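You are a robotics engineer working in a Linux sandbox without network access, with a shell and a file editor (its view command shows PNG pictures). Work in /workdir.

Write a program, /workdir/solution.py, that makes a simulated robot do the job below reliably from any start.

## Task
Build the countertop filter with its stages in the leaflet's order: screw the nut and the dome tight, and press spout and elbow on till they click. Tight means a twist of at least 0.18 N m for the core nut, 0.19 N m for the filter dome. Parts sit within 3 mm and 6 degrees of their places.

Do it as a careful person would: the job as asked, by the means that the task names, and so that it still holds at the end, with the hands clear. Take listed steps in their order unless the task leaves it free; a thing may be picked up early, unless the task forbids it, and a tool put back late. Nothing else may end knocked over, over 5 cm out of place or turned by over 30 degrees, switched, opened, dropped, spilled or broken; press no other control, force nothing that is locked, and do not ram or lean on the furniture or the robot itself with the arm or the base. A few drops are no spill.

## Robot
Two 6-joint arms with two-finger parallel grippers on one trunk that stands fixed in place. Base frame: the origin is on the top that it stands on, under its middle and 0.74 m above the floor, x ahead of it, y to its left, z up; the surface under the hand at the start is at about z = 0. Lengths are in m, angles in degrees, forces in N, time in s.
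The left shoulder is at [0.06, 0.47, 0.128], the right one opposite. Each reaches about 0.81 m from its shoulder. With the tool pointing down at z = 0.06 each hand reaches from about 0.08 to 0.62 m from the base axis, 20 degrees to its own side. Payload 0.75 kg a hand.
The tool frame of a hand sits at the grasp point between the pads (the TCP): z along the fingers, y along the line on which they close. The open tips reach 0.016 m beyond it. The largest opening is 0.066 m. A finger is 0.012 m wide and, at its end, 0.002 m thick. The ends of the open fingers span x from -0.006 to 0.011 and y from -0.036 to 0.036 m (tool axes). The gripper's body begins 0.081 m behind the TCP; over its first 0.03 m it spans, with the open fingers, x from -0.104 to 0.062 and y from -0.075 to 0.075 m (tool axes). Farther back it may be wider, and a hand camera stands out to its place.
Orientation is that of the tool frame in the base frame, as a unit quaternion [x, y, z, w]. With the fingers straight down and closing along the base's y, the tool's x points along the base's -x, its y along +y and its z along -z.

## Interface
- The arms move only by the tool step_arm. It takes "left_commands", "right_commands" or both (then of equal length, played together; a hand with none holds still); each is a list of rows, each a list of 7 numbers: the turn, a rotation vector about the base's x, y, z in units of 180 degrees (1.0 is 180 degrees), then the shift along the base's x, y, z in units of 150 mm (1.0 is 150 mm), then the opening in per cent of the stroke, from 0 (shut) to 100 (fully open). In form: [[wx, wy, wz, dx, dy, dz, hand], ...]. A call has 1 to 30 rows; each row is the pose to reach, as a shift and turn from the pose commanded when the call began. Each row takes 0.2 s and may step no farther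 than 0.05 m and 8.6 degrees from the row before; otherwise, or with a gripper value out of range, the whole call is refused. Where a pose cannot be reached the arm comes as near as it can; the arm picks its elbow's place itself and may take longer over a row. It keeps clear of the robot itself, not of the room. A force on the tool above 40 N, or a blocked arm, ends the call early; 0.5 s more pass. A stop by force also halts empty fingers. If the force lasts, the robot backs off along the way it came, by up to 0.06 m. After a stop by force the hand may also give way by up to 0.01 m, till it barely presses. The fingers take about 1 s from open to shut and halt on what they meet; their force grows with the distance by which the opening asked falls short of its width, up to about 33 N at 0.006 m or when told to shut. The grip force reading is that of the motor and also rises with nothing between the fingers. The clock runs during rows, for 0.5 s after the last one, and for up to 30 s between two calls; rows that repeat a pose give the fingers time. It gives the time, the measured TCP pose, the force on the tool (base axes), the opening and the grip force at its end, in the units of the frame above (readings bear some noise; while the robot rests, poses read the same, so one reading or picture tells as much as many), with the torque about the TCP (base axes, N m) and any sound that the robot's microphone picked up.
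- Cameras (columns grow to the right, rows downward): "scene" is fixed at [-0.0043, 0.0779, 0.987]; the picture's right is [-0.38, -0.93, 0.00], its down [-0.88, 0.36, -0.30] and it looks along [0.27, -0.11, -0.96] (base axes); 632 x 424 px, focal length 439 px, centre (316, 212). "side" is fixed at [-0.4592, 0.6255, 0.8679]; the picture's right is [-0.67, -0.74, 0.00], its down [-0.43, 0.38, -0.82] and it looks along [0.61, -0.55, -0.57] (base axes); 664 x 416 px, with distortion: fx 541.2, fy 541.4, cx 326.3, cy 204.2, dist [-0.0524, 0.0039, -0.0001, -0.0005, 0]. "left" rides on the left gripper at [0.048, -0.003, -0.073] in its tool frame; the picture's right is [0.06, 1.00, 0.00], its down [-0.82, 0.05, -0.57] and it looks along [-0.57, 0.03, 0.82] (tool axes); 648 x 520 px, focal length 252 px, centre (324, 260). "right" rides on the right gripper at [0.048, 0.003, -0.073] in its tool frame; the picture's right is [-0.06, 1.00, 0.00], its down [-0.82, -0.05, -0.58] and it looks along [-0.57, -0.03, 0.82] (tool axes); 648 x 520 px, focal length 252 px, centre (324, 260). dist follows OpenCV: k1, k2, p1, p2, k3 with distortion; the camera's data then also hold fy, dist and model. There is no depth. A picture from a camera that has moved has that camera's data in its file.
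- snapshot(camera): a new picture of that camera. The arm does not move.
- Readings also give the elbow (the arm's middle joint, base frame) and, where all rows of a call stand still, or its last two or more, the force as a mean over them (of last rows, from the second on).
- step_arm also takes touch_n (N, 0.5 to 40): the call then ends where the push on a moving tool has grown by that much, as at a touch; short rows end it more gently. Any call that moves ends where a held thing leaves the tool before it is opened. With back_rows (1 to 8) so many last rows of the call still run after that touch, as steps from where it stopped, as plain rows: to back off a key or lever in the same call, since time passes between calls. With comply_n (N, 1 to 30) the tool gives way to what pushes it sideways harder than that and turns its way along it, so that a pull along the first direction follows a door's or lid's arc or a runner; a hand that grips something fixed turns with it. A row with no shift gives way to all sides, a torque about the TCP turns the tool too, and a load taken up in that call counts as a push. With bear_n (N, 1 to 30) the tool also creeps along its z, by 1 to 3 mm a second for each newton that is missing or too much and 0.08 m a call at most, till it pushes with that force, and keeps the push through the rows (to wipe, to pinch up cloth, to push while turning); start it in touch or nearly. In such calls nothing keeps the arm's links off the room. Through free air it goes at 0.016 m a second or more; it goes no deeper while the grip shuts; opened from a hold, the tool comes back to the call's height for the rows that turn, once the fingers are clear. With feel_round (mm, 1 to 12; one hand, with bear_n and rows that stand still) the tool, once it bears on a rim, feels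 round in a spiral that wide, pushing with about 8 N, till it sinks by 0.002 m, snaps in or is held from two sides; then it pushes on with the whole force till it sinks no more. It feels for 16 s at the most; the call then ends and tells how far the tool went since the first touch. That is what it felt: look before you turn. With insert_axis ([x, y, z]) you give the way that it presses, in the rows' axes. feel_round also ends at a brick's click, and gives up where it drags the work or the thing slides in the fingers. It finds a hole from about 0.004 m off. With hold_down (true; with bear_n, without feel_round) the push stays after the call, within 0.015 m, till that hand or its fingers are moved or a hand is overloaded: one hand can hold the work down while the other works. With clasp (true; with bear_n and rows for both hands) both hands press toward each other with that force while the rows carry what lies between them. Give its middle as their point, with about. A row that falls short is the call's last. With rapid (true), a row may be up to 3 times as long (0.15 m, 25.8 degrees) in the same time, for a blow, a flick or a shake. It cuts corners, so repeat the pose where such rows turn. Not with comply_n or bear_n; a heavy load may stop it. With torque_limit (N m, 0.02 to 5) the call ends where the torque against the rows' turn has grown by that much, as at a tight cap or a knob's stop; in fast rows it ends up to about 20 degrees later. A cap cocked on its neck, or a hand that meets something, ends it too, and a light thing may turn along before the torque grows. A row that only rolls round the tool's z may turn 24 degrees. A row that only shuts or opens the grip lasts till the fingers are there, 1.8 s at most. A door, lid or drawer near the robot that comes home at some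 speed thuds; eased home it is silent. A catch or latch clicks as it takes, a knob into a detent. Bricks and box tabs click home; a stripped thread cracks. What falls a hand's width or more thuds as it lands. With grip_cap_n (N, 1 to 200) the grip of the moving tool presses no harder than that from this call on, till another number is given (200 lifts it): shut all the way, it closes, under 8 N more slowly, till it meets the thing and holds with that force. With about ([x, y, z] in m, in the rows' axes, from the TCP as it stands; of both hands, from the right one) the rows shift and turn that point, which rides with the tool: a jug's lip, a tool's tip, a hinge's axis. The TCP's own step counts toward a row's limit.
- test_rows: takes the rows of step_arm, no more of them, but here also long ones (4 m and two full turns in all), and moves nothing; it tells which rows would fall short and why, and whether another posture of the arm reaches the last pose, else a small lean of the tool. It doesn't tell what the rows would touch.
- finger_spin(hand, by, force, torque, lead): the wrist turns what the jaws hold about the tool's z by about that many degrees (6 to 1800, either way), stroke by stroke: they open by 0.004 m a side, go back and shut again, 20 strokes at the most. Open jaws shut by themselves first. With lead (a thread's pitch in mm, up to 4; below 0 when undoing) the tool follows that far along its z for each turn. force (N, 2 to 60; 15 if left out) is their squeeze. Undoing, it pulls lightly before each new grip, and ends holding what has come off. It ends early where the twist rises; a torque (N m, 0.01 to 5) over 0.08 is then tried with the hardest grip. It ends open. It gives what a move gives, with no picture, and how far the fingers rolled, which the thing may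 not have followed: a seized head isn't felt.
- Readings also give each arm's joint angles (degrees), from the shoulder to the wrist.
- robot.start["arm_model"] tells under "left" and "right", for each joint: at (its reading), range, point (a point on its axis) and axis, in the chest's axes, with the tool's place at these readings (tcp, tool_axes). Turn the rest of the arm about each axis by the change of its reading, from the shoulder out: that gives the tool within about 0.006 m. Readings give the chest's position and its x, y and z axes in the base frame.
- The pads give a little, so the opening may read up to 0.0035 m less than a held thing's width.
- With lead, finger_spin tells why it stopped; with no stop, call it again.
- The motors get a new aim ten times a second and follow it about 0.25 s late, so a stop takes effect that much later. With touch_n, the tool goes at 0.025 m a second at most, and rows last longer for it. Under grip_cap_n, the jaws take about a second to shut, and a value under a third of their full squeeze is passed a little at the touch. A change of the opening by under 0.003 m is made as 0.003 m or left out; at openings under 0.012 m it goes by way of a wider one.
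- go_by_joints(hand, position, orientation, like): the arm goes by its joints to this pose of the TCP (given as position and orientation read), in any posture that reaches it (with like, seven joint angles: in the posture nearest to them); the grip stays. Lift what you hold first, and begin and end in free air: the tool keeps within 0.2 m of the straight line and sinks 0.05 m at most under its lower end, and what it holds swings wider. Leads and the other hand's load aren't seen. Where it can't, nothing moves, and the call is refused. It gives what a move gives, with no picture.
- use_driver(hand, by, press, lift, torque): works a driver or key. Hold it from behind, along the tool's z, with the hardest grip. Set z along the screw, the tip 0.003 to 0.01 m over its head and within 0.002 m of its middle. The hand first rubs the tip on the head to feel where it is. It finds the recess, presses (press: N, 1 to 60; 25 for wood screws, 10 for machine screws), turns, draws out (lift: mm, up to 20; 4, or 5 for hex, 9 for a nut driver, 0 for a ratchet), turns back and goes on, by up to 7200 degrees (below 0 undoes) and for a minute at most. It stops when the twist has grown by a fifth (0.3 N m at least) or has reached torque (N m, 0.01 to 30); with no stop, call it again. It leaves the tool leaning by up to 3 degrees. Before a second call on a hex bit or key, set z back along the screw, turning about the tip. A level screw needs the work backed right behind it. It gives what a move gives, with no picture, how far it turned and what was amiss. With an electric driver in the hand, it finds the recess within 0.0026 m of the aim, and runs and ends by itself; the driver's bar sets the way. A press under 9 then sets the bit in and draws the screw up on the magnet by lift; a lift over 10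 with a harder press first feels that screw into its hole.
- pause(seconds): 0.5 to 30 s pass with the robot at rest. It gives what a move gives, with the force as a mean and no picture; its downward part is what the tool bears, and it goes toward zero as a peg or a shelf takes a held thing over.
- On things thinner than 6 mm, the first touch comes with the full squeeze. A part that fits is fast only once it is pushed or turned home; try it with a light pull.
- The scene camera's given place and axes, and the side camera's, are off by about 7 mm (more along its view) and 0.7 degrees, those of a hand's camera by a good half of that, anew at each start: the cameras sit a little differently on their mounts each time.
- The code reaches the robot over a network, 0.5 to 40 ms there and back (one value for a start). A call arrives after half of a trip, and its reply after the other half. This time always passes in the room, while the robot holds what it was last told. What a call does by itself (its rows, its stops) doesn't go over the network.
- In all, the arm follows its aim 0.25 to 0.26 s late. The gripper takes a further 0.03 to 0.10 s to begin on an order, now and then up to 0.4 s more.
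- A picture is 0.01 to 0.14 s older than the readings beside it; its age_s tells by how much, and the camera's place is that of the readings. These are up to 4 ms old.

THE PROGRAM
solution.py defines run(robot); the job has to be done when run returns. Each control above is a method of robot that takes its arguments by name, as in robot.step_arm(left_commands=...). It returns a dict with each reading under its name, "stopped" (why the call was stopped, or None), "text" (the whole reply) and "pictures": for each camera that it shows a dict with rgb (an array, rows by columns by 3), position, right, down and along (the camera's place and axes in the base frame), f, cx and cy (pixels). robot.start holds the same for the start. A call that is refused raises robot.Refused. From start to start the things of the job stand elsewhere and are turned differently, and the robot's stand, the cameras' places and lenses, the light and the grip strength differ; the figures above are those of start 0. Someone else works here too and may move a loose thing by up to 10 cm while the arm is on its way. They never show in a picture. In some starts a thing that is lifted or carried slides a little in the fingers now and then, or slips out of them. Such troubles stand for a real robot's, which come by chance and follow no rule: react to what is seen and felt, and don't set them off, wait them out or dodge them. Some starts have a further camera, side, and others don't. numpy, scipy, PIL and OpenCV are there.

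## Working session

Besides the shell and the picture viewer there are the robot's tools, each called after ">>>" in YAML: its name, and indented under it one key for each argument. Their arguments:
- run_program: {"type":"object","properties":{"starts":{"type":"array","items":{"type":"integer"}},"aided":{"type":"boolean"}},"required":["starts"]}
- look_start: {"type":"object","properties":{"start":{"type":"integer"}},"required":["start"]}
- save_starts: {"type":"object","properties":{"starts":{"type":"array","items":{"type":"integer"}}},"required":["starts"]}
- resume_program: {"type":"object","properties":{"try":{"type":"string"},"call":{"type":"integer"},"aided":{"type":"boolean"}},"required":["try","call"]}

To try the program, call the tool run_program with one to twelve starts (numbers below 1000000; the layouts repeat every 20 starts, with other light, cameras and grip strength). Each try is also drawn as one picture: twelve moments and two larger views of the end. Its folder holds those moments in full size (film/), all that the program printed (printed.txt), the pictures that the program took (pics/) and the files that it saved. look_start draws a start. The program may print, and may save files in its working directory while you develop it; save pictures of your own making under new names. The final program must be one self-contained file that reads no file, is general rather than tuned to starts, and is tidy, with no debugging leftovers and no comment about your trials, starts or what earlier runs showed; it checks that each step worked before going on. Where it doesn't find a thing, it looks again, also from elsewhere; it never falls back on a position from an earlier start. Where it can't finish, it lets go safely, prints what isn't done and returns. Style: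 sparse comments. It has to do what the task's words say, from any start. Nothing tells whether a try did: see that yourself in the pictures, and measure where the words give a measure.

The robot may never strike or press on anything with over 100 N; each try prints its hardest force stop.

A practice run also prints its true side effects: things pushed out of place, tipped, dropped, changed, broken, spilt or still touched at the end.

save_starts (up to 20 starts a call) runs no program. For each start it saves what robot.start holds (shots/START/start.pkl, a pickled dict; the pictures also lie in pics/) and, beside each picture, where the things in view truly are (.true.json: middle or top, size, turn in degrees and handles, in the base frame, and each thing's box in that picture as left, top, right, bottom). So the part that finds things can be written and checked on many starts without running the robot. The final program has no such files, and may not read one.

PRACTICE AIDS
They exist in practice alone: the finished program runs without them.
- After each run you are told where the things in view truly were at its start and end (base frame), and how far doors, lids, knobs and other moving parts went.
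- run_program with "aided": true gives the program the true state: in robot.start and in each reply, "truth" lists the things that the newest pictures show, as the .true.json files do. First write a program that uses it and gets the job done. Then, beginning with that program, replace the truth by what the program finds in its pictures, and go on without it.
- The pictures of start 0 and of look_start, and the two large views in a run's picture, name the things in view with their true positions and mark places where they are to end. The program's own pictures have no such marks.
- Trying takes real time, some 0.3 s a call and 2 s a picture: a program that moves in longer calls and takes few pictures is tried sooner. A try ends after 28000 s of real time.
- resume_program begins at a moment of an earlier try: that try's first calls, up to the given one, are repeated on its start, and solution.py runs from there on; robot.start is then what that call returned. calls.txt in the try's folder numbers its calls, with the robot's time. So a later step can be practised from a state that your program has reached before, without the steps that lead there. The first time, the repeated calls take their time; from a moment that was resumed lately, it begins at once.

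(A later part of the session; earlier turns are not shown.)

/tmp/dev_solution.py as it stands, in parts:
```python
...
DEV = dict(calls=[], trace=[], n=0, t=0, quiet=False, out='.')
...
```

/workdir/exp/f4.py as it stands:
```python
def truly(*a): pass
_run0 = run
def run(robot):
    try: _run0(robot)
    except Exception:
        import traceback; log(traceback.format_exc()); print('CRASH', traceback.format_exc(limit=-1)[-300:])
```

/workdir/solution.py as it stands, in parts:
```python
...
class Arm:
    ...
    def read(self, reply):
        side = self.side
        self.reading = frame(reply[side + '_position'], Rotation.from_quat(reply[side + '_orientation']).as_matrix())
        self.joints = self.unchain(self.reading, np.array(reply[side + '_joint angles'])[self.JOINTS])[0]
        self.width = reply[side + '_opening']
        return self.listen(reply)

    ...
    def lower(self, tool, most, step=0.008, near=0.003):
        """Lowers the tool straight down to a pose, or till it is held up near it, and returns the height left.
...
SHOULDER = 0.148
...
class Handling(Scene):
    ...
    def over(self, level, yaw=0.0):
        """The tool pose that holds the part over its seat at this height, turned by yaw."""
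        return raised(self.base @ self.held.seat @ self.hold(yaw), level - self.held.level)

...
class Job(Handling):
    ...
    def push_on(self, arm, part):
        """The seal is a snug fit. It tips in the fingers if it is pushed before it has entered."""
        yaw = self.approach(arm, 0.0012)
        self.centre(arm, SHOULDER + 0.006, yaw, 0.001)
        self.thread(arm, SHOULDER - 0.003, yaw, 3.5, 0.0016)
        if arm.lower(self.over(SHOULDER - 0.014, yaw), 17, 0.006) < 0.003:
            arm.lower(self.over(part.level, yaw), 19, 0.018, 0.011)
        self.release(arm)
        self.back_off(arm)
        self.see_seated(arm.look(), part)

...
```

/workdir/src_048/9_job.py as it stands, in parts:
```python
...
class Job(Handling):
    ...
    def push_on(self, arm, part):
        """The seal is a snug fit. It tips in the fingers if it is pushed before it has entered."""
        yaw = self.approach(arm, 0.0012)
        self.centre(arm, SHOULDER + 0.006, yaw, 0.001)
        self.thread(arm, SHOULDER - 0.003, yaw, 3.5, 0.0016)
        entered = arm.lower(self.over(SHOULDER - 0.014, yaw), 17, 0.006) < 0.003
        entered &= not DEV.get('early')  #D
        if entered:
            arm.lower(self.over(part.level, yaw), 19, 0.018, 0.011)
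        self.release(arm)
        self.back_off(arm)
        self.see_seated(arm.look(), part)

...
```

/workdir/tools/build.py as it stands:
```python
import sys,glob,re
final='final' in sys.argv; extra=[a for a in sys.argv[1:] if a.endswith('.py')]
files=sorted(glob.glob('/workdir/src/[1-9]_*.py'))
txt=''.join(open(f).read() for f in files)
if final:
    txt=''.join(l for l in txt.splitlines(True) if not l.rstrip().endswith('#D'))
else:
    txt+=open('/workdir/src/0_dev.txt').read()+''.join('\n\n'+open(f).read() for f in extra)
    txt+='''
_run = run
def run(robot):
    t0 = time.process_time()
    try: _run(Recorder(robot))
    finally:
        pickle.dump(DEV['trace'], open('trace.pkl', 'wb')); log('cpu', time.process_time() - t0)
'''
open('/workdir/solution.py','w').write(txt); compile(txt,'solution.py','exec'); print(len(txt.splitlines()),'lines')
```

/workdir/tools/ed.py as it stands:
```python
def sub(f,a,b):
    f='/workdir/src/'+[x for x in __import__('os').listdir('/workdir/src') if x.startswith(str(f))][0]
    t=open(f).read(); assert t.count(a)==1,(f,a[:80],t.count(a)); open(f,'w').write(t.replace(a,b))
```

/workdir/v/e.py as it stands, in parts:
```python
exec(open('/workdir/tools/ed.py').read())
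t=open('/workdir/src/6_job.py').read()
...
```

```bash
cd /workdir && cat tools/show.sh; cat tools/sim.py; awk '{printf "%s:%s%s ", $1,$2,($4=="snapshot"?"S":"")}' runs/049_start324/calls.txt
```

```text
show () 
{ 
    awk -v a=$2 -v b=$3 '$1>=a && $1<=b' runs/$1/log.txt | grep -v ' cpu\|dome tray' | sed 's/  */ /g; s/\[ /[/g; s/ \]/]/g' | cut -c1-${4:-160}
}
# crude dry run: ideal robot with backlash, vision stubbed; only to catch exceptions and bad plans
exec(open('/workdir/tools/dev.py').read())
import traceback
st0=pickle.load(open('/workdir/shots/0/start.pkl','rb'))
PIC={c:dict(p) for c,p in st0['pictures'].items()}
class Sim:
    class Refused(Exception): pass
    def __init__(s,start):
        s.start=start; s.A={h:Arm(Fake(start),h) for h in('left','right')}
        s.cmd={h:frame(a.reading[:3,3]+0.008*Z,np.diag([-1.,1,-1])) for h,a in s.A.items()}; s.q={h:a.joints for h,a in s.A.items()}; s.qc=dict(s.q); s.w={h:0.066 for h in s.A}; s.t=0; s.text=''
    def reply(s):
        r=dict(t=s.t,stopped='the torque grew' if 'torque' in s.text else None,text=s.text); s.text=''
        for h,a in s.A.items():
            P=a.chain(s.q[h])[0]; j=np.zeros(7); j[a.JOINTS]=s.q[h]
            r.update({h+'_position':P[:3,3],h+'_orientation':Rotation.from_matrix(P[:3,:3]).as_quat(),h+'_joint angles':j,h+'_force':[0,0,0],h+'_ft_torque':[0,0,0],h+'_opening':s.w[h],h+'_gripper_force':0})
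        DEV['t']=float(s.t); DEV['n']+=1
        return r
    def step_arm(s,**k):
        for h,a in s.A.items():
            rows=k.get(h+'_commands')
            if rows is None: continue
            assert len(rows)<=30; P0=s.cmd[h]; prev=P0
            for r in np.array(rows):
                P=nudge(P0,np.r_[r[:3]*np.pi,r[3:6]*0.15]); g=gap(prev,P); prev=P
                if np.linalg.norm(g[3:])>0.05 or np.degrees(np.linalg.norm(g[:3]))>(24 if angle(unit(g[:3]),P[:3,2])%180<1 or angle(unit(g[:3]),-P[:3,2])<1 else 8.6): print('REFUSED',g); raise s.Refused('step')
                s.qc[h]=a.unchain(P,s.qc[h])[0]; qs=s.qc[h]+a.SAG*a.give(s.qc[h]); s.q[h]=np.clip(s.q[h],qs-a.SLACK,qs+a.SLACK)
                assert 0<=r[6]<=100.001
                s.w[h]=r[6]/100*0.066 if r[6]>0 else NOW[0].width-0.001; s.t+=0.2
            s.cmd[h]=P; s.t+=0.6
            if 'torque_limit' in k:
                s.strokes=getattr(s,'strokes',0)+1
                if s.strokes>2: s.text='torque'; JOB[0].mounted[NOW[0]]=NOW[0].seat
                if s.strokes>3: s.strokes=0
            if NOW[0] is ELBOW and not JOB[0].held and abs(rows[-1][6]-100*6/66)<0.1 and len(rows)==1: s.press=1
            elif getattr(s,'press',0) and a.chain(s.q[h])[0][2,3]<0.082: s.text='heard: snap'; s.press=0
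            if NOW[0] in (SPOUT,ELBOW) and JOB[0].held and (JOB[0].firm or NOW[0] is SPOUT) and a.chain(s.q[h])[0][2,3]+JOB[0].grasp[2,3]*0 and (JOB[0].arms[h].tool_at(s.q[h])@JOB[0].grasp)[2,3]<0.0295 and np.linalg.norm((JOB[0].arms[h].tool_at(s.q[h])@JOB[0].grasp-JOB[0].base@NOW[0].seat)[:2,3])<0.01: s.text='heard: snap'
        return s.reply()
    def finger_spin(s,**k): s.t+=20; s.text=SPUN; return s.reply()
    def pause(s,**k): return s.reply()
    def snapshot(s,camera):
        p=dict(PIC[camera])
        if camera in s.A:
            a=s.A[camera]; C=a.chain(s.q[camera])[0]@a.given_mount; p.update(position=C[:3,3],right=C[:3,0],down=C[:3,1],along=C[:3,2])
        return dict(pictures={camera:p},text='',stopped=None)
SPUN='the twist rose to 0.3 N m'
NOW=[SEAL]; JOB=[None]; TR={}
class Fit:
    def __init__(s,views,shape,start,sigma,prior=None,**k):
        s.pose=start; s.quality=.9; s.count=150; s.colour=.8; s.information=np.diag(spread(.1,.3)**-2.)
def search(views,shape,guess,sigma,count=0): return [guess]
def match(views,shape,poses,*a): return np.zeros(len(poses)) if shape is UPPER_SPOUT else -np.linalg.norm(gap(poses,JOB[0].base@SPOUT.seat if SPOUT in JOB[0].mounted else TR[SPOUT]),axis=1)
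def scan(view,shape,low,high,height,yaws,step,keep=4):
    for p in PARTS:
        if shape is p.shape or (p is SPOUT and shape is SOCKET): return [TR[p]]
    return [TR["base"]]
def note(*a): pass
def fit_spout(seen,shape,stances): return (JOB[0].where(SPOUT) if SPOUT in JOB[0].mounted else TR[SPOUT]),1
def truly(*a): pass
def checkpoint(job,tag,**k): log('=====',tag)
Arm.find_mount=lambda s: True
_pick=Job.pick
def pick(s,arm,part): NOW[0]=part; JOB[0]=s; return _pick(s,arm,part)
Job.pick=pick
_ct=Job.come_to
def come_to(s,*a): s.again=NOW[0] is SPOUT; return _ct(s,*a)
Job.come_to=come_to
for a in sys.argv[1:]:
    if a.endswith('.py'): exec(open(a).read())
for s in [int(a) for a in sys.argv[1:] if a.isdigit()] or range(20):
    T=truth(s); os.system('rm -f %s/log.txt'%DEV['out']); DEV['n']=0; NOW[0]=SEAL
    TR['base']=upright(T['filter base']['centre'][:2]+[0],T['filter base']['yaw'])
    for p in PARTS:
        t=T.get(p.name) or dict(centre=[0.42,0.19,0],yaw=0)
        TR[p]=upright(t['centre'][:2]+[p.rests],t['yaw'])@frame(0.0256*Y if p is SPOUT else 0.009*X if p is ELBOW else ORIGIN)
    t0=time.time(); sim=Sim(pickle.load(open('/workdir/shots/%d/start.pkl'%s,'rb')))
    try: run(sim)
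    except Exception: traceback.print_exc(limit=-3)
    L=open(DEV['out']+'/log.txt').read().split('\n'); os.system('cp %s/log.txt %s/sim%d.txt'%(DEV['out'],DEV['out'],s))
    tight=[l[:4]+l.split('margin')[1].split()[0] for l in L if 'margin -' in l]+['D'+L[k+1][:3]+':'+L[k+1].split()[-1] for k,l in enumerate(L) if 'detour' in l]; plans=[l.split()[-1] for l in L if ' plan ' in l]
    print(s,'calls',DEV['n'],'t %.0f'%sim.t,'cpu %.0f'%(time.time()-t0),'tight',tight,'plans',' '.join(plans[-2:]),[l[10:] for l in L if 'TROUBLE' in l][:3],flush=True)
1:4.0 2:8.2 3:8.2S 4:17.4S 5:23.2 6:23.2S 7:26.7 8:26.8S 9:32.1 10:32.1S 11:35.2 12:35.2S 13:38.9 14:39.0S 15:42.0 16:42.0S 17:44.0 18:44.0S 19:47.2 20:47.3S 21:54.0 22:54.0S 23:55.2 24:56.5 25:57.9 26:59.0 27:60.2 28:61.5 29:66.4 30:66.4S 31:68.1 32:69.1 33:70.0 34:70.1S 35:71.5 36:71.5S 37:72.8 38:73.8 39:74.8 40:75.7 41:75.8S 42:77.3 43:78.3 44:79.2 45:80.4 46:81.3 47:82.3 48:82.3S 49:83.8 50:83.8S 51:85.6 52:86.8 53:87.9 54:88.9 55:90.0 56:91.6 57:91.7S 58:93.1 59:94.1 60:95.5 61:96.8 62:98.1 63:99.2 64:100.2 65:101.8 66:101.8S 67:103.3 68:104.2 69:105.2 70:106.2 71:107.2 72:108.2 73:109.5 74:110.9 75:112.2 76:113.4 77:114.5 78:115.7 79:116.8 80:118.4 81:118.5S 82:120.5 83:121.9 84:123.2 85:124.4 86:125.5 87:126.5 88:127.6 89:128.8 90:130.3 91:130.4S 92:132.6 93:133.6 94:134.5 95:135.5 96:136.4 97:137.4 98:138.7 99:140.1 100:141.2 101:142.8 102:142.8S 103:145.0 104:145.9 105:146.9 106:147.8 107:148.8 108:149.7 109:151.1 110:152.4 111:153.4 112:154.7 113:155.9 114:157.1 115:158.6 116:158.7S 117:160.4 118:162.4 119:163.3 120:169.1 121:169.2S 122:180.1 123:184.1 124:184.1S 125:186.4 126:187.4 127:188.3 128:189.3 129:190.2 130:191.2 131:191.2S 132:193.0 133:194.8 134:195.7 135:199.7 136:203.7 137:203.7S 138:215.7 139:219.7 140:219.7S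 141:222.0 142:223.0 143:223.9 144:224.9 145:224.9S 146:227.3 147:228.3 148:229.2 149:230.2 150:231.2 151:232.1 152:232.2S 153:234.5 154:235.5 155:236.4 156:237.4 157:238.3 158:239.3 159:239.3S 160:241.7 161:242.6 162:243.6 163:244.5 164:244.6S 165:247.3 166:248.2 167:249.2 168:250.2 169:251.1 170:252.1 171:252.1S 172:253.8 173:255.9 174:256.9 175:263.1 176:268.6 177:269.8 178:271.2 179:272.5 180:273.5 181:274.4 182:275.4 183:276.7 184:278.1 185:279.2 186:280.2 187:281.1 188:282.1 189:283.0 190:284.0 191:285.4 192:286.7 193:287.9 194:288.8 195:289.8 196:291.1 197:292.3 198:293.6 199:295.0 200:296.2 201:297.1 202:298.1 203:299.4 204:300.8 205:302.1 206:303.3 207:304.8 208:308.2 209:309.2 210:310.1 211:315.7 212:315.8S 213:328.8 214:328.9S 215:332.5 216:332.6S 217:338.3 218:338.3S 219:343.7 220:343.7S 221:350.2 222:350.3S 223:352.2 224:353.0 225:354.6 226:355.5 227:361.5 228:361.6S 229:375.9 230:375.9S 231:379.5 232:379.6S 233:384.9 234:384.9S 235:389.4 236:389.4S 237:395.8 238:395.8S 239:397.6 240:398.3 241:399.9 242:400.8 243:406.8 
```

```bash
cd /workdir && P=runs/049_start324/pics; python3 - <<'E'
import cv2, numpy as np
P='/workdir/runs/049_start324/pics/'
names='029 039 043 046 051 059 062 070 081 099 111 123 139 149 157 168 173 181 188 194'.split()
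T=[]
for n in names:
    im=cv2.imread(P+n+'_left.png')[110:400,170:480]
    im=cv2.resize(im,None,fx=1.25,fy=1.25,interpolation=cv2.INTER_CUBIC)
    cv2.putText(im,n,(3,18),0,0.6,(0,255,255),2); T.append(im)
cv2.imwrite('/tmp/m.png',np.vstack([np.hstack(T[i:i+5]) for i in range(0,20,5)]))
E
```

```text
(no output)
```

View /tmp/m.png

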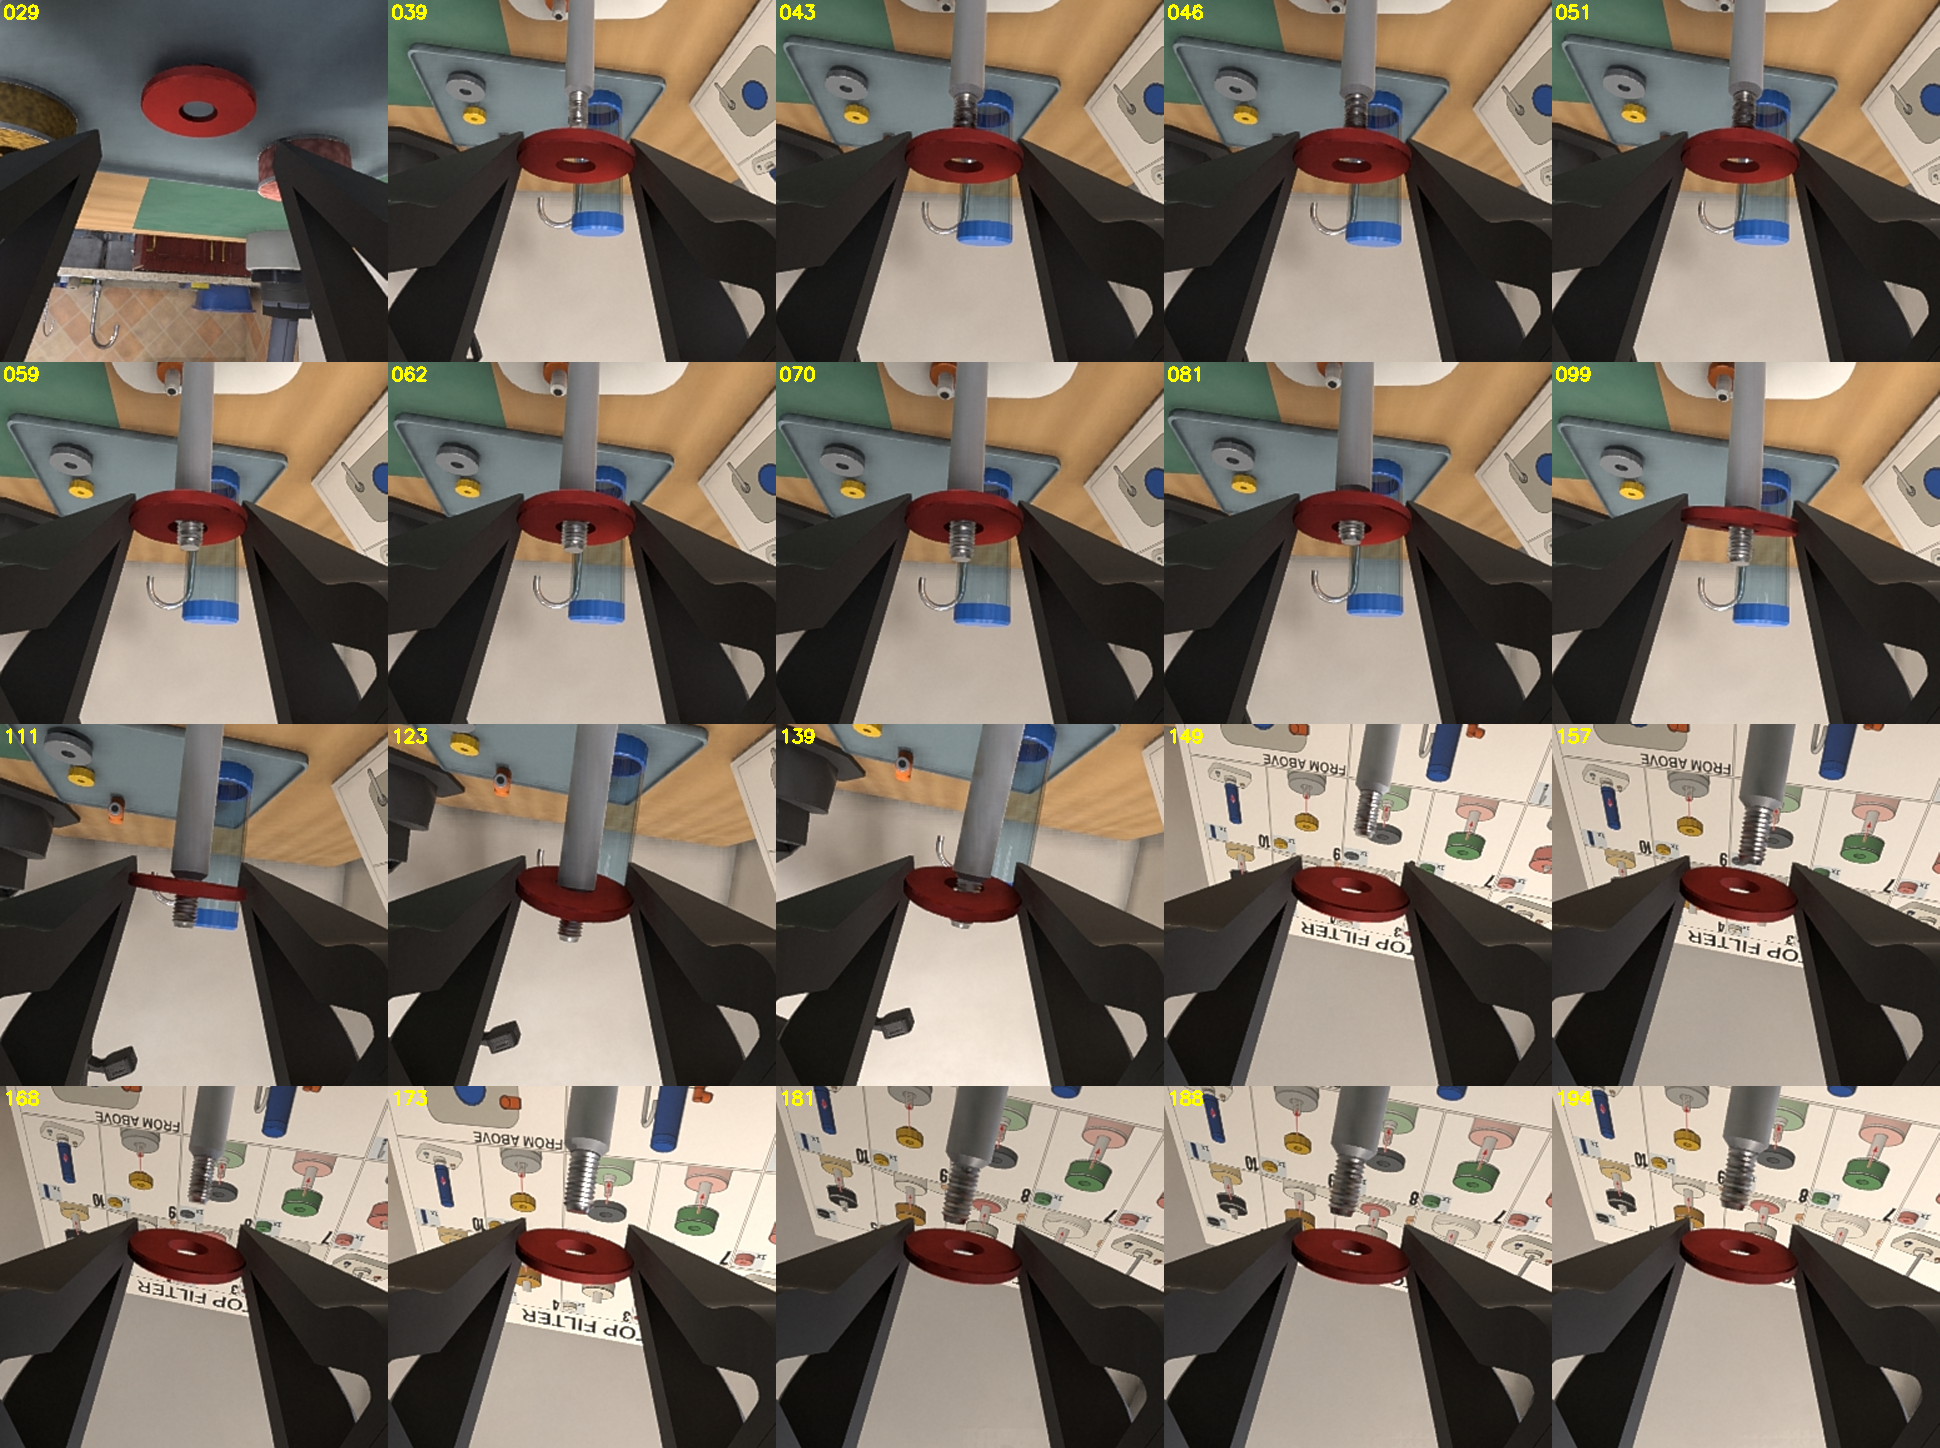

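```bash
cd /workdir && for s in 315 321; do echo == $s; ls runs/049_start$s/pics/*.png | xargs -n1 basename | tail -48 | tr '\n' ' '; echo; done
```

```text
== 315
665_right.png 679_right.png 689_right.png 691_right.png 693_right.png 695_right.png 698_right.png 707_right.png 712_right.png 718_right.png 726_right.png 730_right.png 733_right.png 735_right.png 738_right.png 751_right.png 754_right.png 756_right.png 765_right.png 770_right.png 778_right.png 780_right.png 783_right.png 792_right.png 797_scene.png 799_right.png 802_right.png 808_right.png 811_right.png 818_right.png 824_right.png 832_right.png 836_right.png 842_scene.png 844_right.png 846_right.png 848_right.png 854_scene.png 856_right.png 858_right.png 860_right.png 862_right.png 868_scene.png 870_right.png 872_right.png 878_scene.png 880_right.png 882_right.png 
== 321
607_right.png 613_right.png 615_right.png 617_right.png 620_right.png 629_right.png 633_right.png 639_right.png 643_right.png 646_right.png 648_right.png 651_right.png 662_right.png 665_right.png 667_right.png 669_right.png 686_right.png 688_right.png 690_right.png 698_right.png 705_right.png 707_right.png 714_right.png 718_right.png 722_right.png 737_scene.png 739_right.png 742_left.png 752_scene.png 754_right.png 757_right.png 770_scene.png 772_right.png 775_right.png 790_scene.png 792_right.png 795_right.png 808_scene.png 811_right.png 814_right.png 816_right.png 821_right.png 829_right.png 837_right.png 845_right.png 856_right.png 866_right.png 874_right.png 
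```

View /workdir/runs/049_start315/film.png

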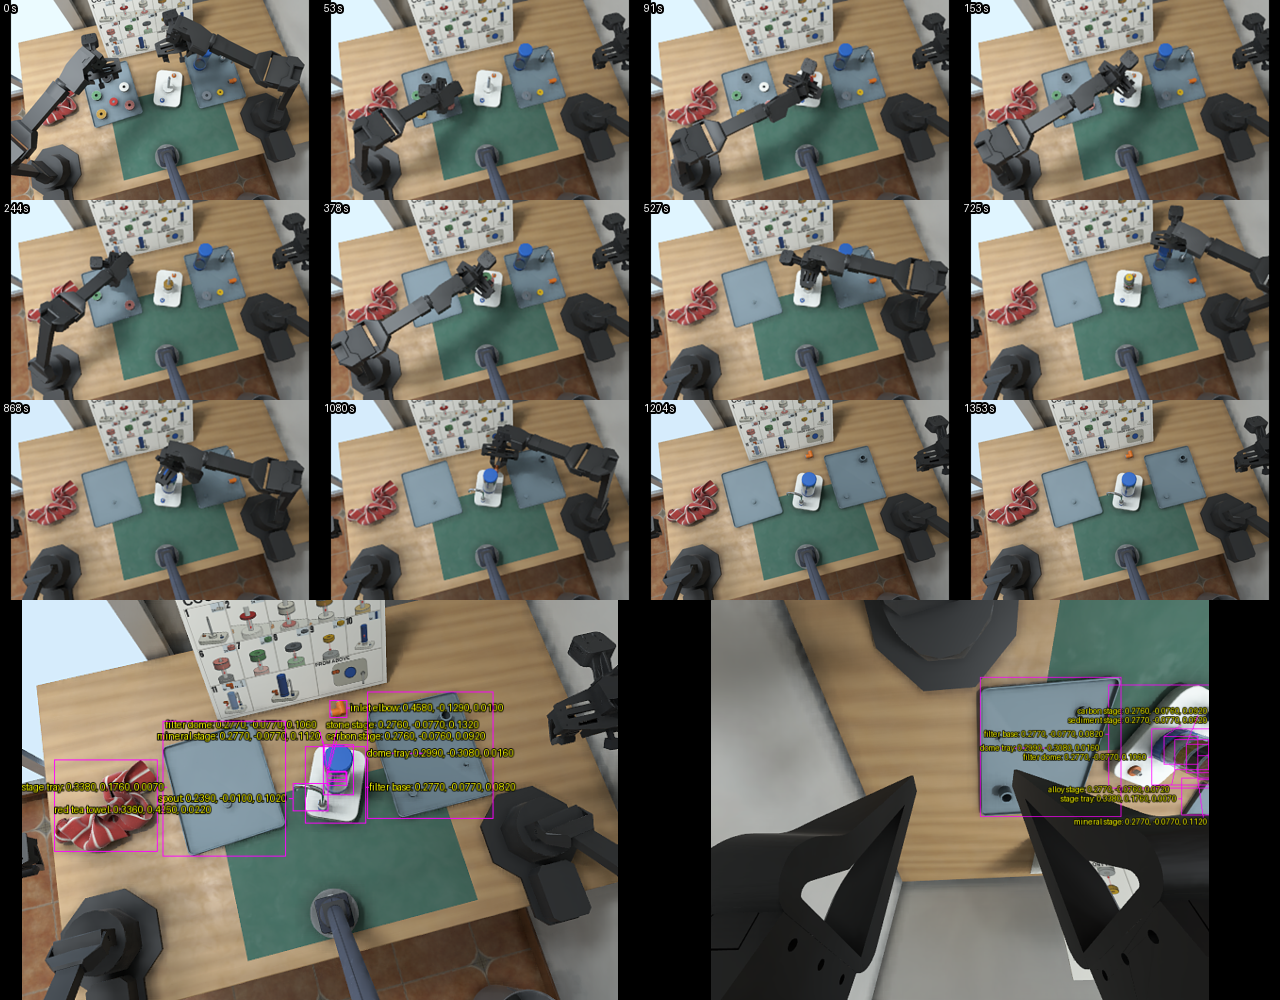

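```bash
cd /workdir && cat > tools/strip.py <<'E'
import sys, cv2, glob, numpy as np
run, out = sys.argv[1:3]; names = sys.argv[3:]
T=[]
for n in names:
    f=[f for f in glob.glob('/workdir/runs/%s/pics/%s_*.png'%(run,n))][0]
    im=cv2.imread(f)
    im=cv2.resize(im[40:340,170:490] if 'scene' not in f else im[0:300,156:476],None,fx=1.2,fy=1.2,interpolation=cv2.INTER_CUBIC)[::-1,::-1].copy()
    cv2.putText(im,n,(3,18),0,0.6,(0,255,255),2); T.append(im)
while len(T)%5: T.append(0*T[0])
cv2.imwrite(out,np.vstack([np.hstack(T[i:i+5]) for i in range(0,len(T),5)]))
E
python3 tools/strip.py 049_start315 /tmp/m.png 754 756 765 770 778 780 783 792 799 802 808 811 818 824 832 836 844 846 848 856
python3 tools/strip.py 049_start321 /tmp/m2.png 688 690 698 705 707 714 718 722 739 754 757 772 775 792 795 811 814 816 821 829 837 845 856 866 874
```

```text
(no output)
```

View /tmp/m.png

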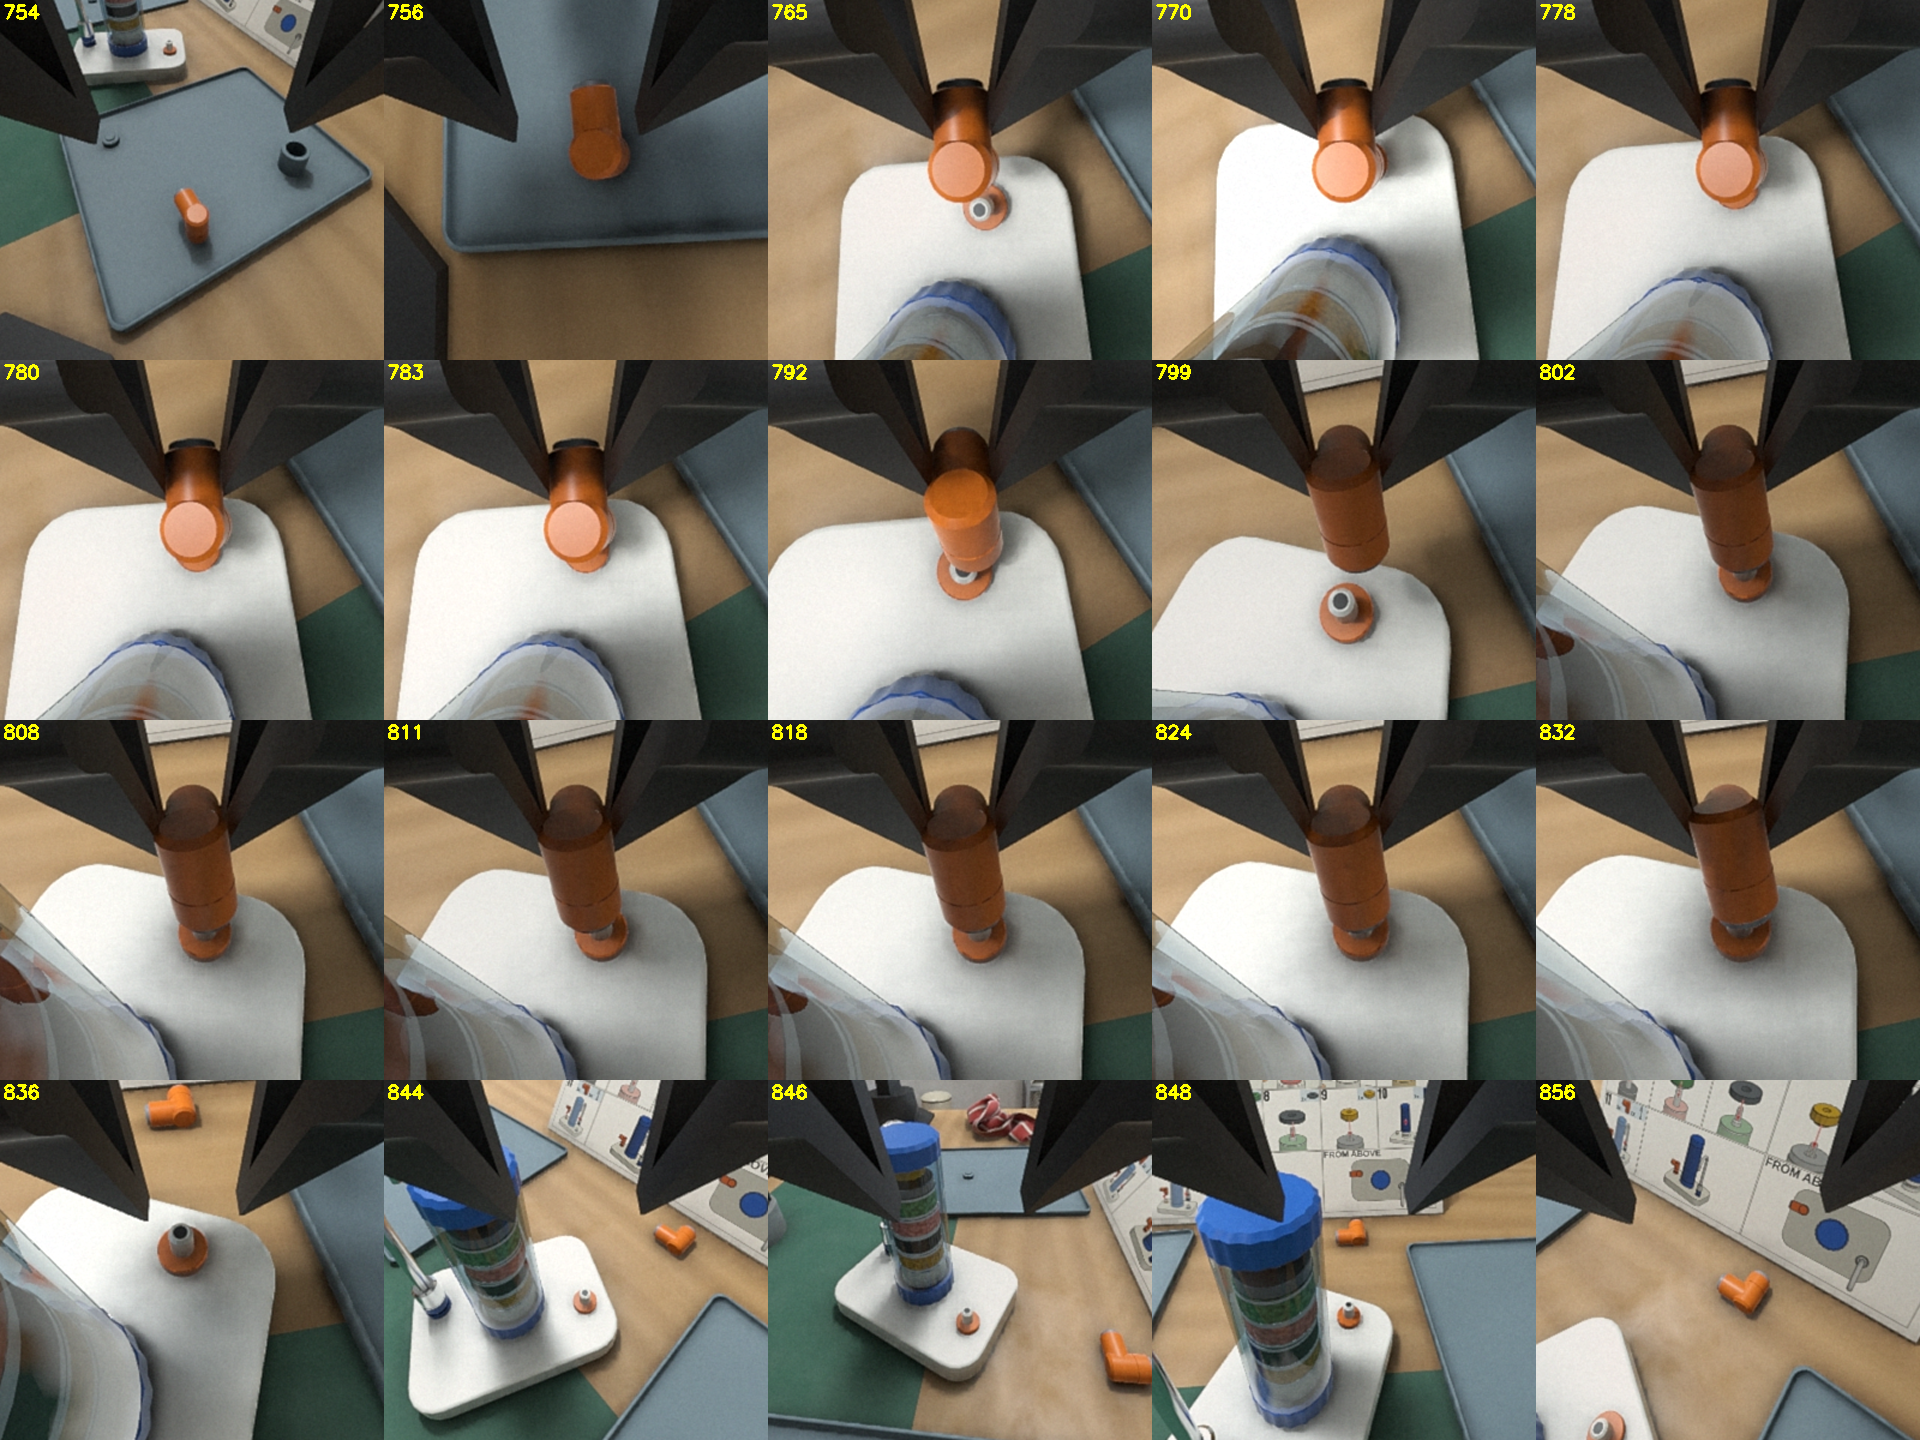

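View /tmp/m2.png

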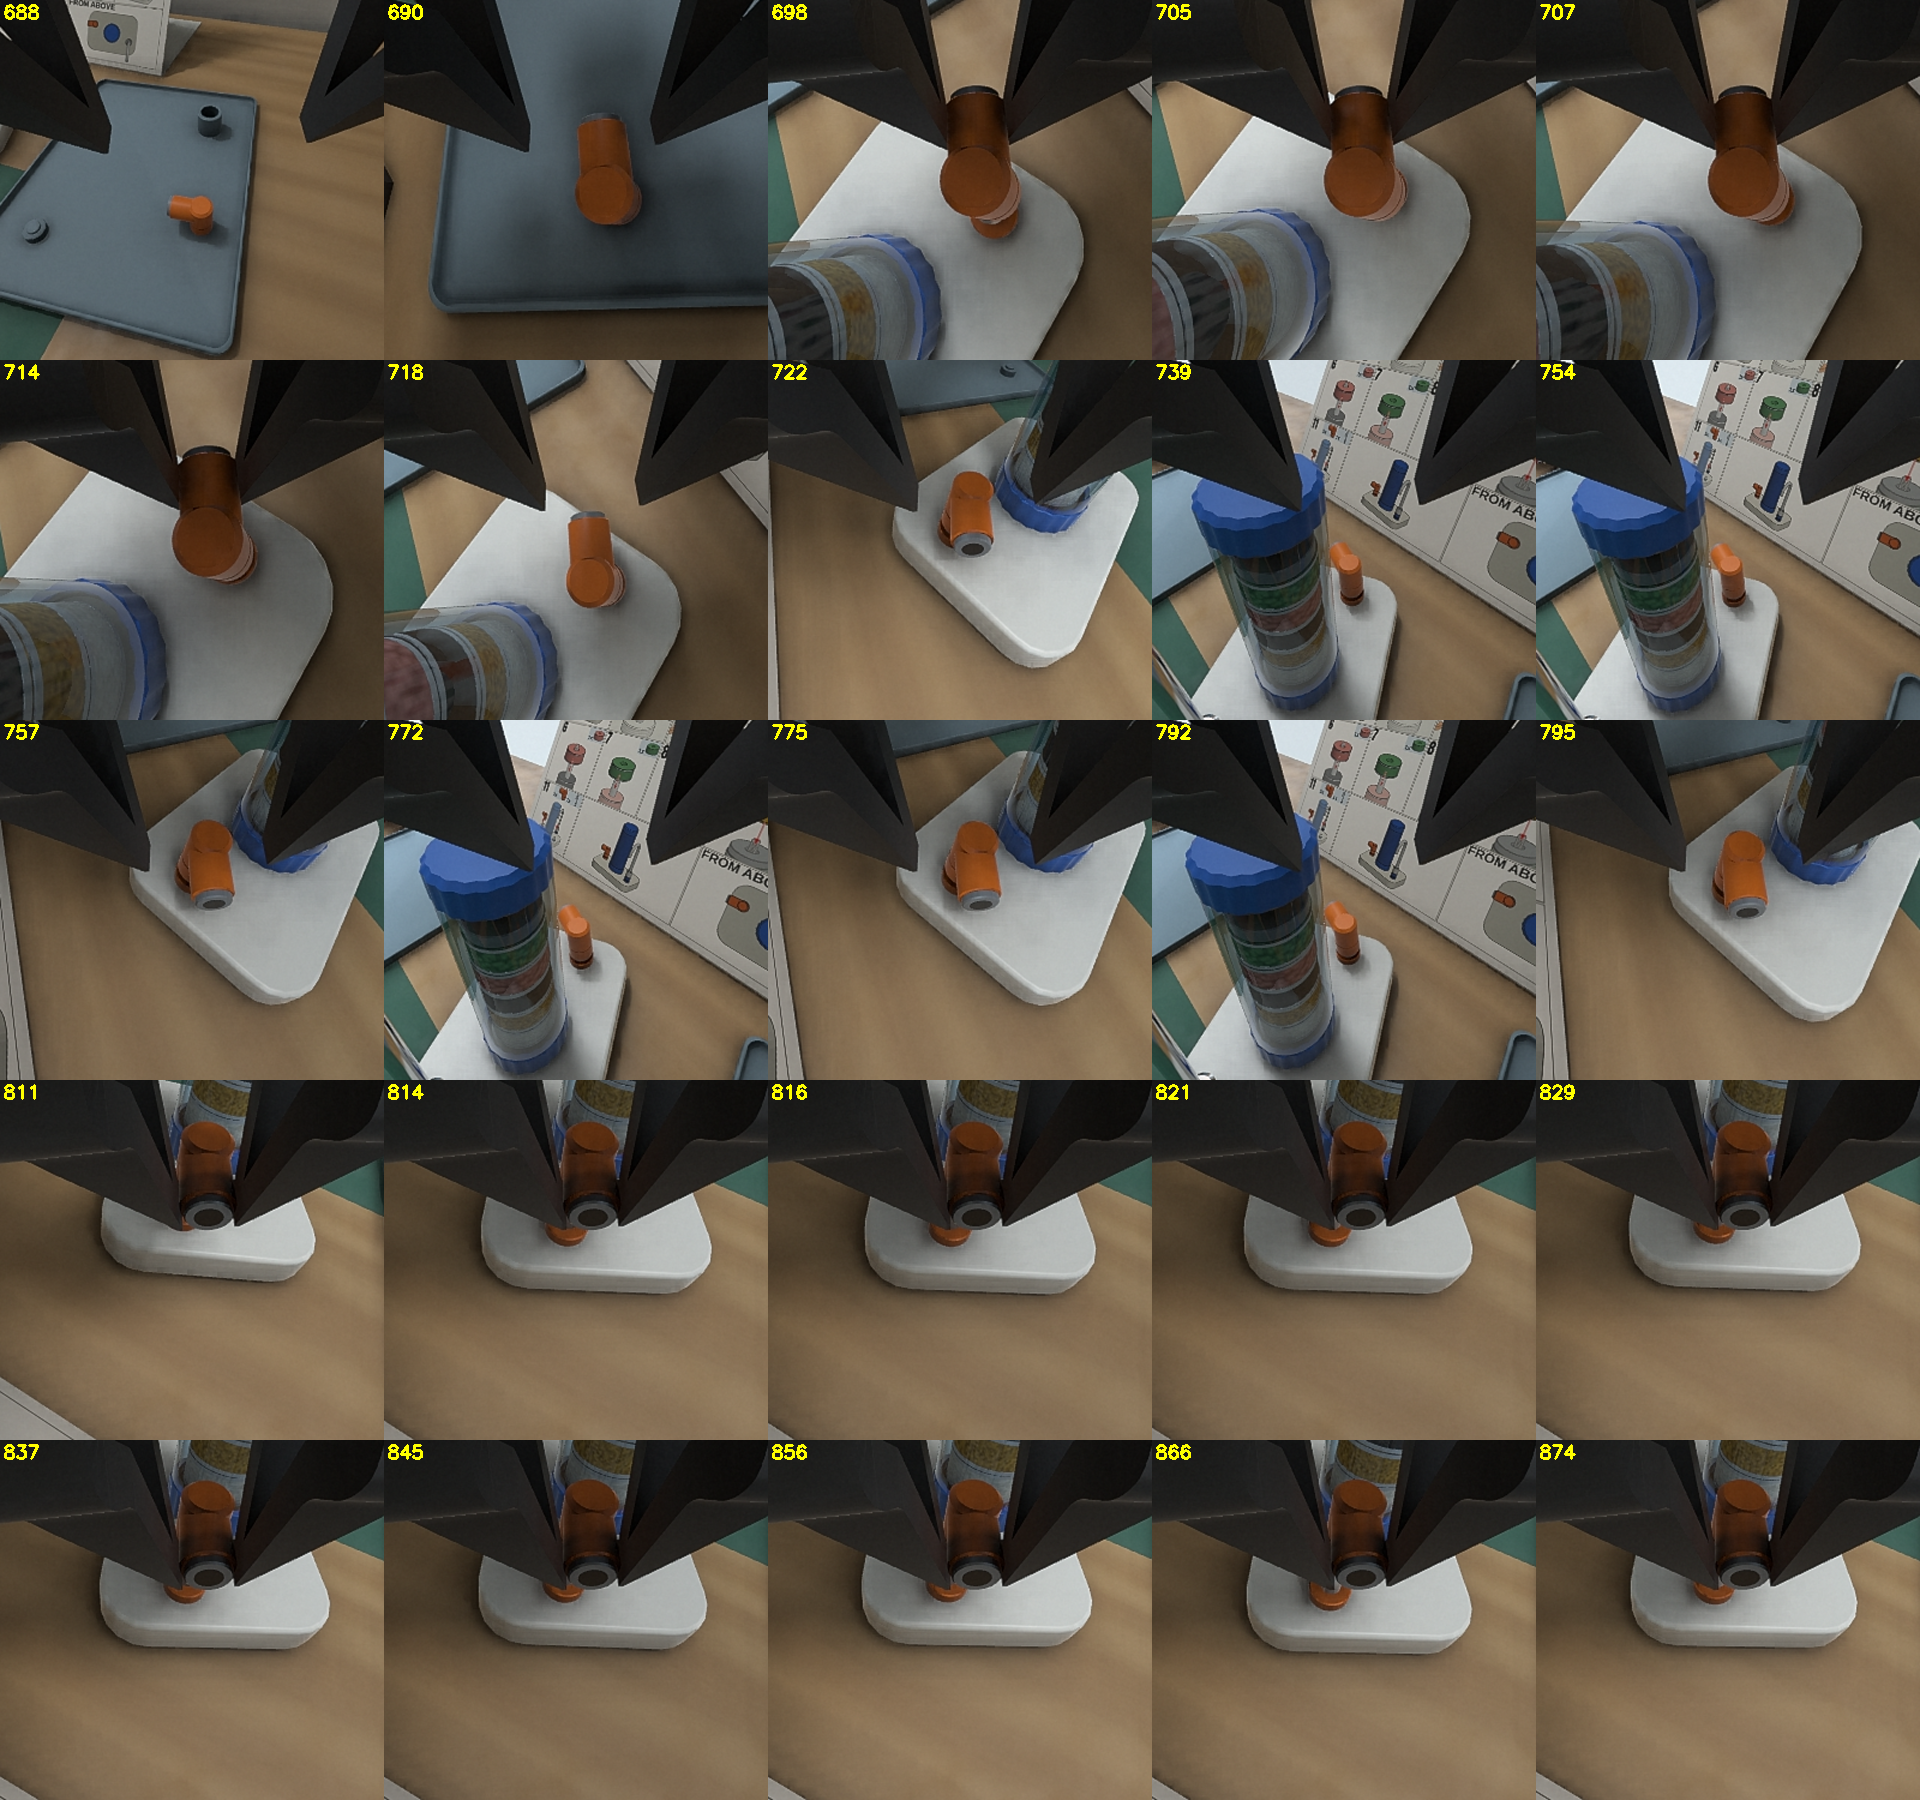

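```bash
cd /workdir && python3 - <<'E'
s=open('tools/build.py').read()
s=s.replace("""if not l.rstrip().endswith('#D'))
""","""if not l.rstrip().endswith('#D'))
    txt=re.sub(r"except Trouble as trouble:\\n(?![^\\n]*trouble)", "except Trouble:\\n", txt)
    txt=txt.replace('''0.029)]\\n\\n\\nHOOK''','''0.029)]\\nHOOK''').replace('''0.115)]\\n\\n\\nBACK_OFF''','''0.115)]\\nBACK_OFF''')
""")
open('tools/build.py','w').write(s)
exec(open('/workdir/tools/ed.py').read())
sub(9,"""        entered = arm.lower(self.over(SHOULDER - 0.014, yaw), 17, 0.006) < 0.003
        entered &= not DEV.get('early')  #D
        if entered:
""","""        if arm.lower(self.over(SHOULDER - 0.014, yaw), 17, 0.006) < 0.003:
""")
E
python3 tools/build.py final && diff solution.py exp/final_049.py && echo same; python3 tools/build.py exp/f4.py; grep -n "#D" src/*.py | cut -c1-170
```

```text
1799 lines
same
1931 lines
src/3_vision.py:184:        self.marks = getattr(self, 'marks', {}); self.marks[id(view)] = pixels[seen], offsets, contrast  #D
src/3_vision.py:204:            log('   (wide search, near had %.2f)' % fit.quality)  #D
src/4_arm.py:128:        self.reply, self.force = reply, np.array(reply[side + '_force'])  #D
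src/4_arm.py:184:            self.felt = self.push  #D
src/4_arm.py:214:        log('   settle', _, 1000 * gap(self.tool, tool)[3:], np.degrees(gap(self.tool, tool)[:3]))  #D
src/4_arm.py:230:            log('   lower', 1000 * left, 'push %.1f' % getattr(self, 'felt', 0), 1000 * gap(self.tool, tool)[3:5], np.degrees(gap(self.tool, tool)[:3]), 
src/4_arm.py:288:        note('mount', view, fit, 1000 * gap(self.given_mount, inverse(fit.pose))[3:])  #D
src/4_arm.py:308:        log('calibrated', self.side, self.zero, 1000 * self.offset, 1000 * self.origin, x[-1], 'misfit', misfits)  #D
src/6_job.py:136:                log('   detour', most)  #D
src/6_job.py:138:        log('travel', arm.side, 1000 * tool[:3, 3], 'margin %.1f' % (1000 * margin(path) if path is not None else -99), 1000 * at_ends, None if path is N
src/7_sight.py:27:        results[-1] += (fits,)  #D
src/7_sight.py:29:    fits = max(results, key=lambda result: result[0])[3]  #D
src/7_sight.py:31:    note('spot spout', seen[-1][0], fits[-1], 'hook %.2f lead %.2f' % (hook, merit - rival), heading(np.array([f.pose[:, 0] for f in fits])))  #D
src/7_sight.py:62:        log('base', 1000 * self.base[:3, 3], heading(self.base[:, 0]), [round(float(f.quality), 2) for f in fits], self.cast)  #D
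src/7_sight.py:79:                    log(part.name, 1000 * pose[:2, 3])  #D
src/7_sight.py:92:                log(trouble)  #D
src/7_sight.py:96:            note('base', view, fit)  #D
src/7_sight.py:101:                log('cast', arm.cast)  #D
src/7_sight.py:110:        note('base', view, fit, 'moved', 1000 * gap(self.base, fit.pose)[3:])  #D
src/7_sight.py:129:        note('held', view, fit, 'turned', np.degrees(gap(np.eye(4), fit.pose)[:3]))  #D
src/7_sight.py:153:        note('seated', view, fit, 'off', 1000 * off[3:], np.degrees(off[:3]))  #D
src/7_sight.py:174:                log('   seek:', trouble)  #D
src/7_sight.py:182:            note('spot ' + part.name, view, fit)  #D
src/7_sight.py:216:                log('   see spout:', trouble)  #D
src/8_work.py:32:        log('plan', part.name, np.array(np.unravel_index(cost.argmin(), cost.shape)), part.penalty.flat[cost.argmin()], cost.min())  #D
src/8_work.py:50:            note(part.name, view, fit, 'moved', 1000 * gap(guess, fit.pose)[3:])  #D
src/8_work.py:78:        log('gripped', 1000 * arm.width, arm.reply[arm.side + '_gripper_force'])  #D
src/8_work.py:110:        log('   misplaced', np.array(self.misplaced(arm)) * [1000, 1000, 1])  #D
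src/8_work.py:132:        checkpoint(self, part.name + ' above', yaw=yaw)  #D
src/8_work.py:146:            log('   missed', 1000 * missed[:2], 'next', 1000 * shift[:2])  #D
src/8_work.py:189:        log('come to', part.name, arms[chosen].side, np.min(costs, 1))  #D
src/9_job.py:44:            log('   press', 1000 * level, 'lean %.1f' % np.degrees(self.where(part)[:3, 2] @ ahead), 'aim', 1000 * aim)  #D
src/9_job.py:87:            log('   straddle again', 1000 * gap(arm.tool, goal)[3:])  #D
src/9_job.py:96:        tell(arm, 'grip')  #D
src/9_job.py:100:        tell(arm, 'push')  #D
src/9_job.py:102:        tell(arm, 'turned')  #D
src/9_job.py:105:        truly(self.robot, arm.side, part.name, 'filter base')  #D
src/9_job.py:124:                checkpoint(self, part.name + ' snug')  #D
src/9_job.py:136:        truly(self.robot, arm.side, part.name, 'filter base')  #D
src/9_job.py:152:        truly(self.robot, arm.side, part.name, 'filter base')  #D
src/9_job.py:167:        truly(self.robot, arm.side, part.name, 'filter base')  #D
src/9_job.py:178:            log('askew', askew)  #D
src/9_job.py:179:            checkpoint(self, part.name + ' loose')  #D
src/9_job.py:225:                        checkpoint(self, part.name)  #D
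src/9_job.py:234:                log('TROUBLE', trouble)  #D
```

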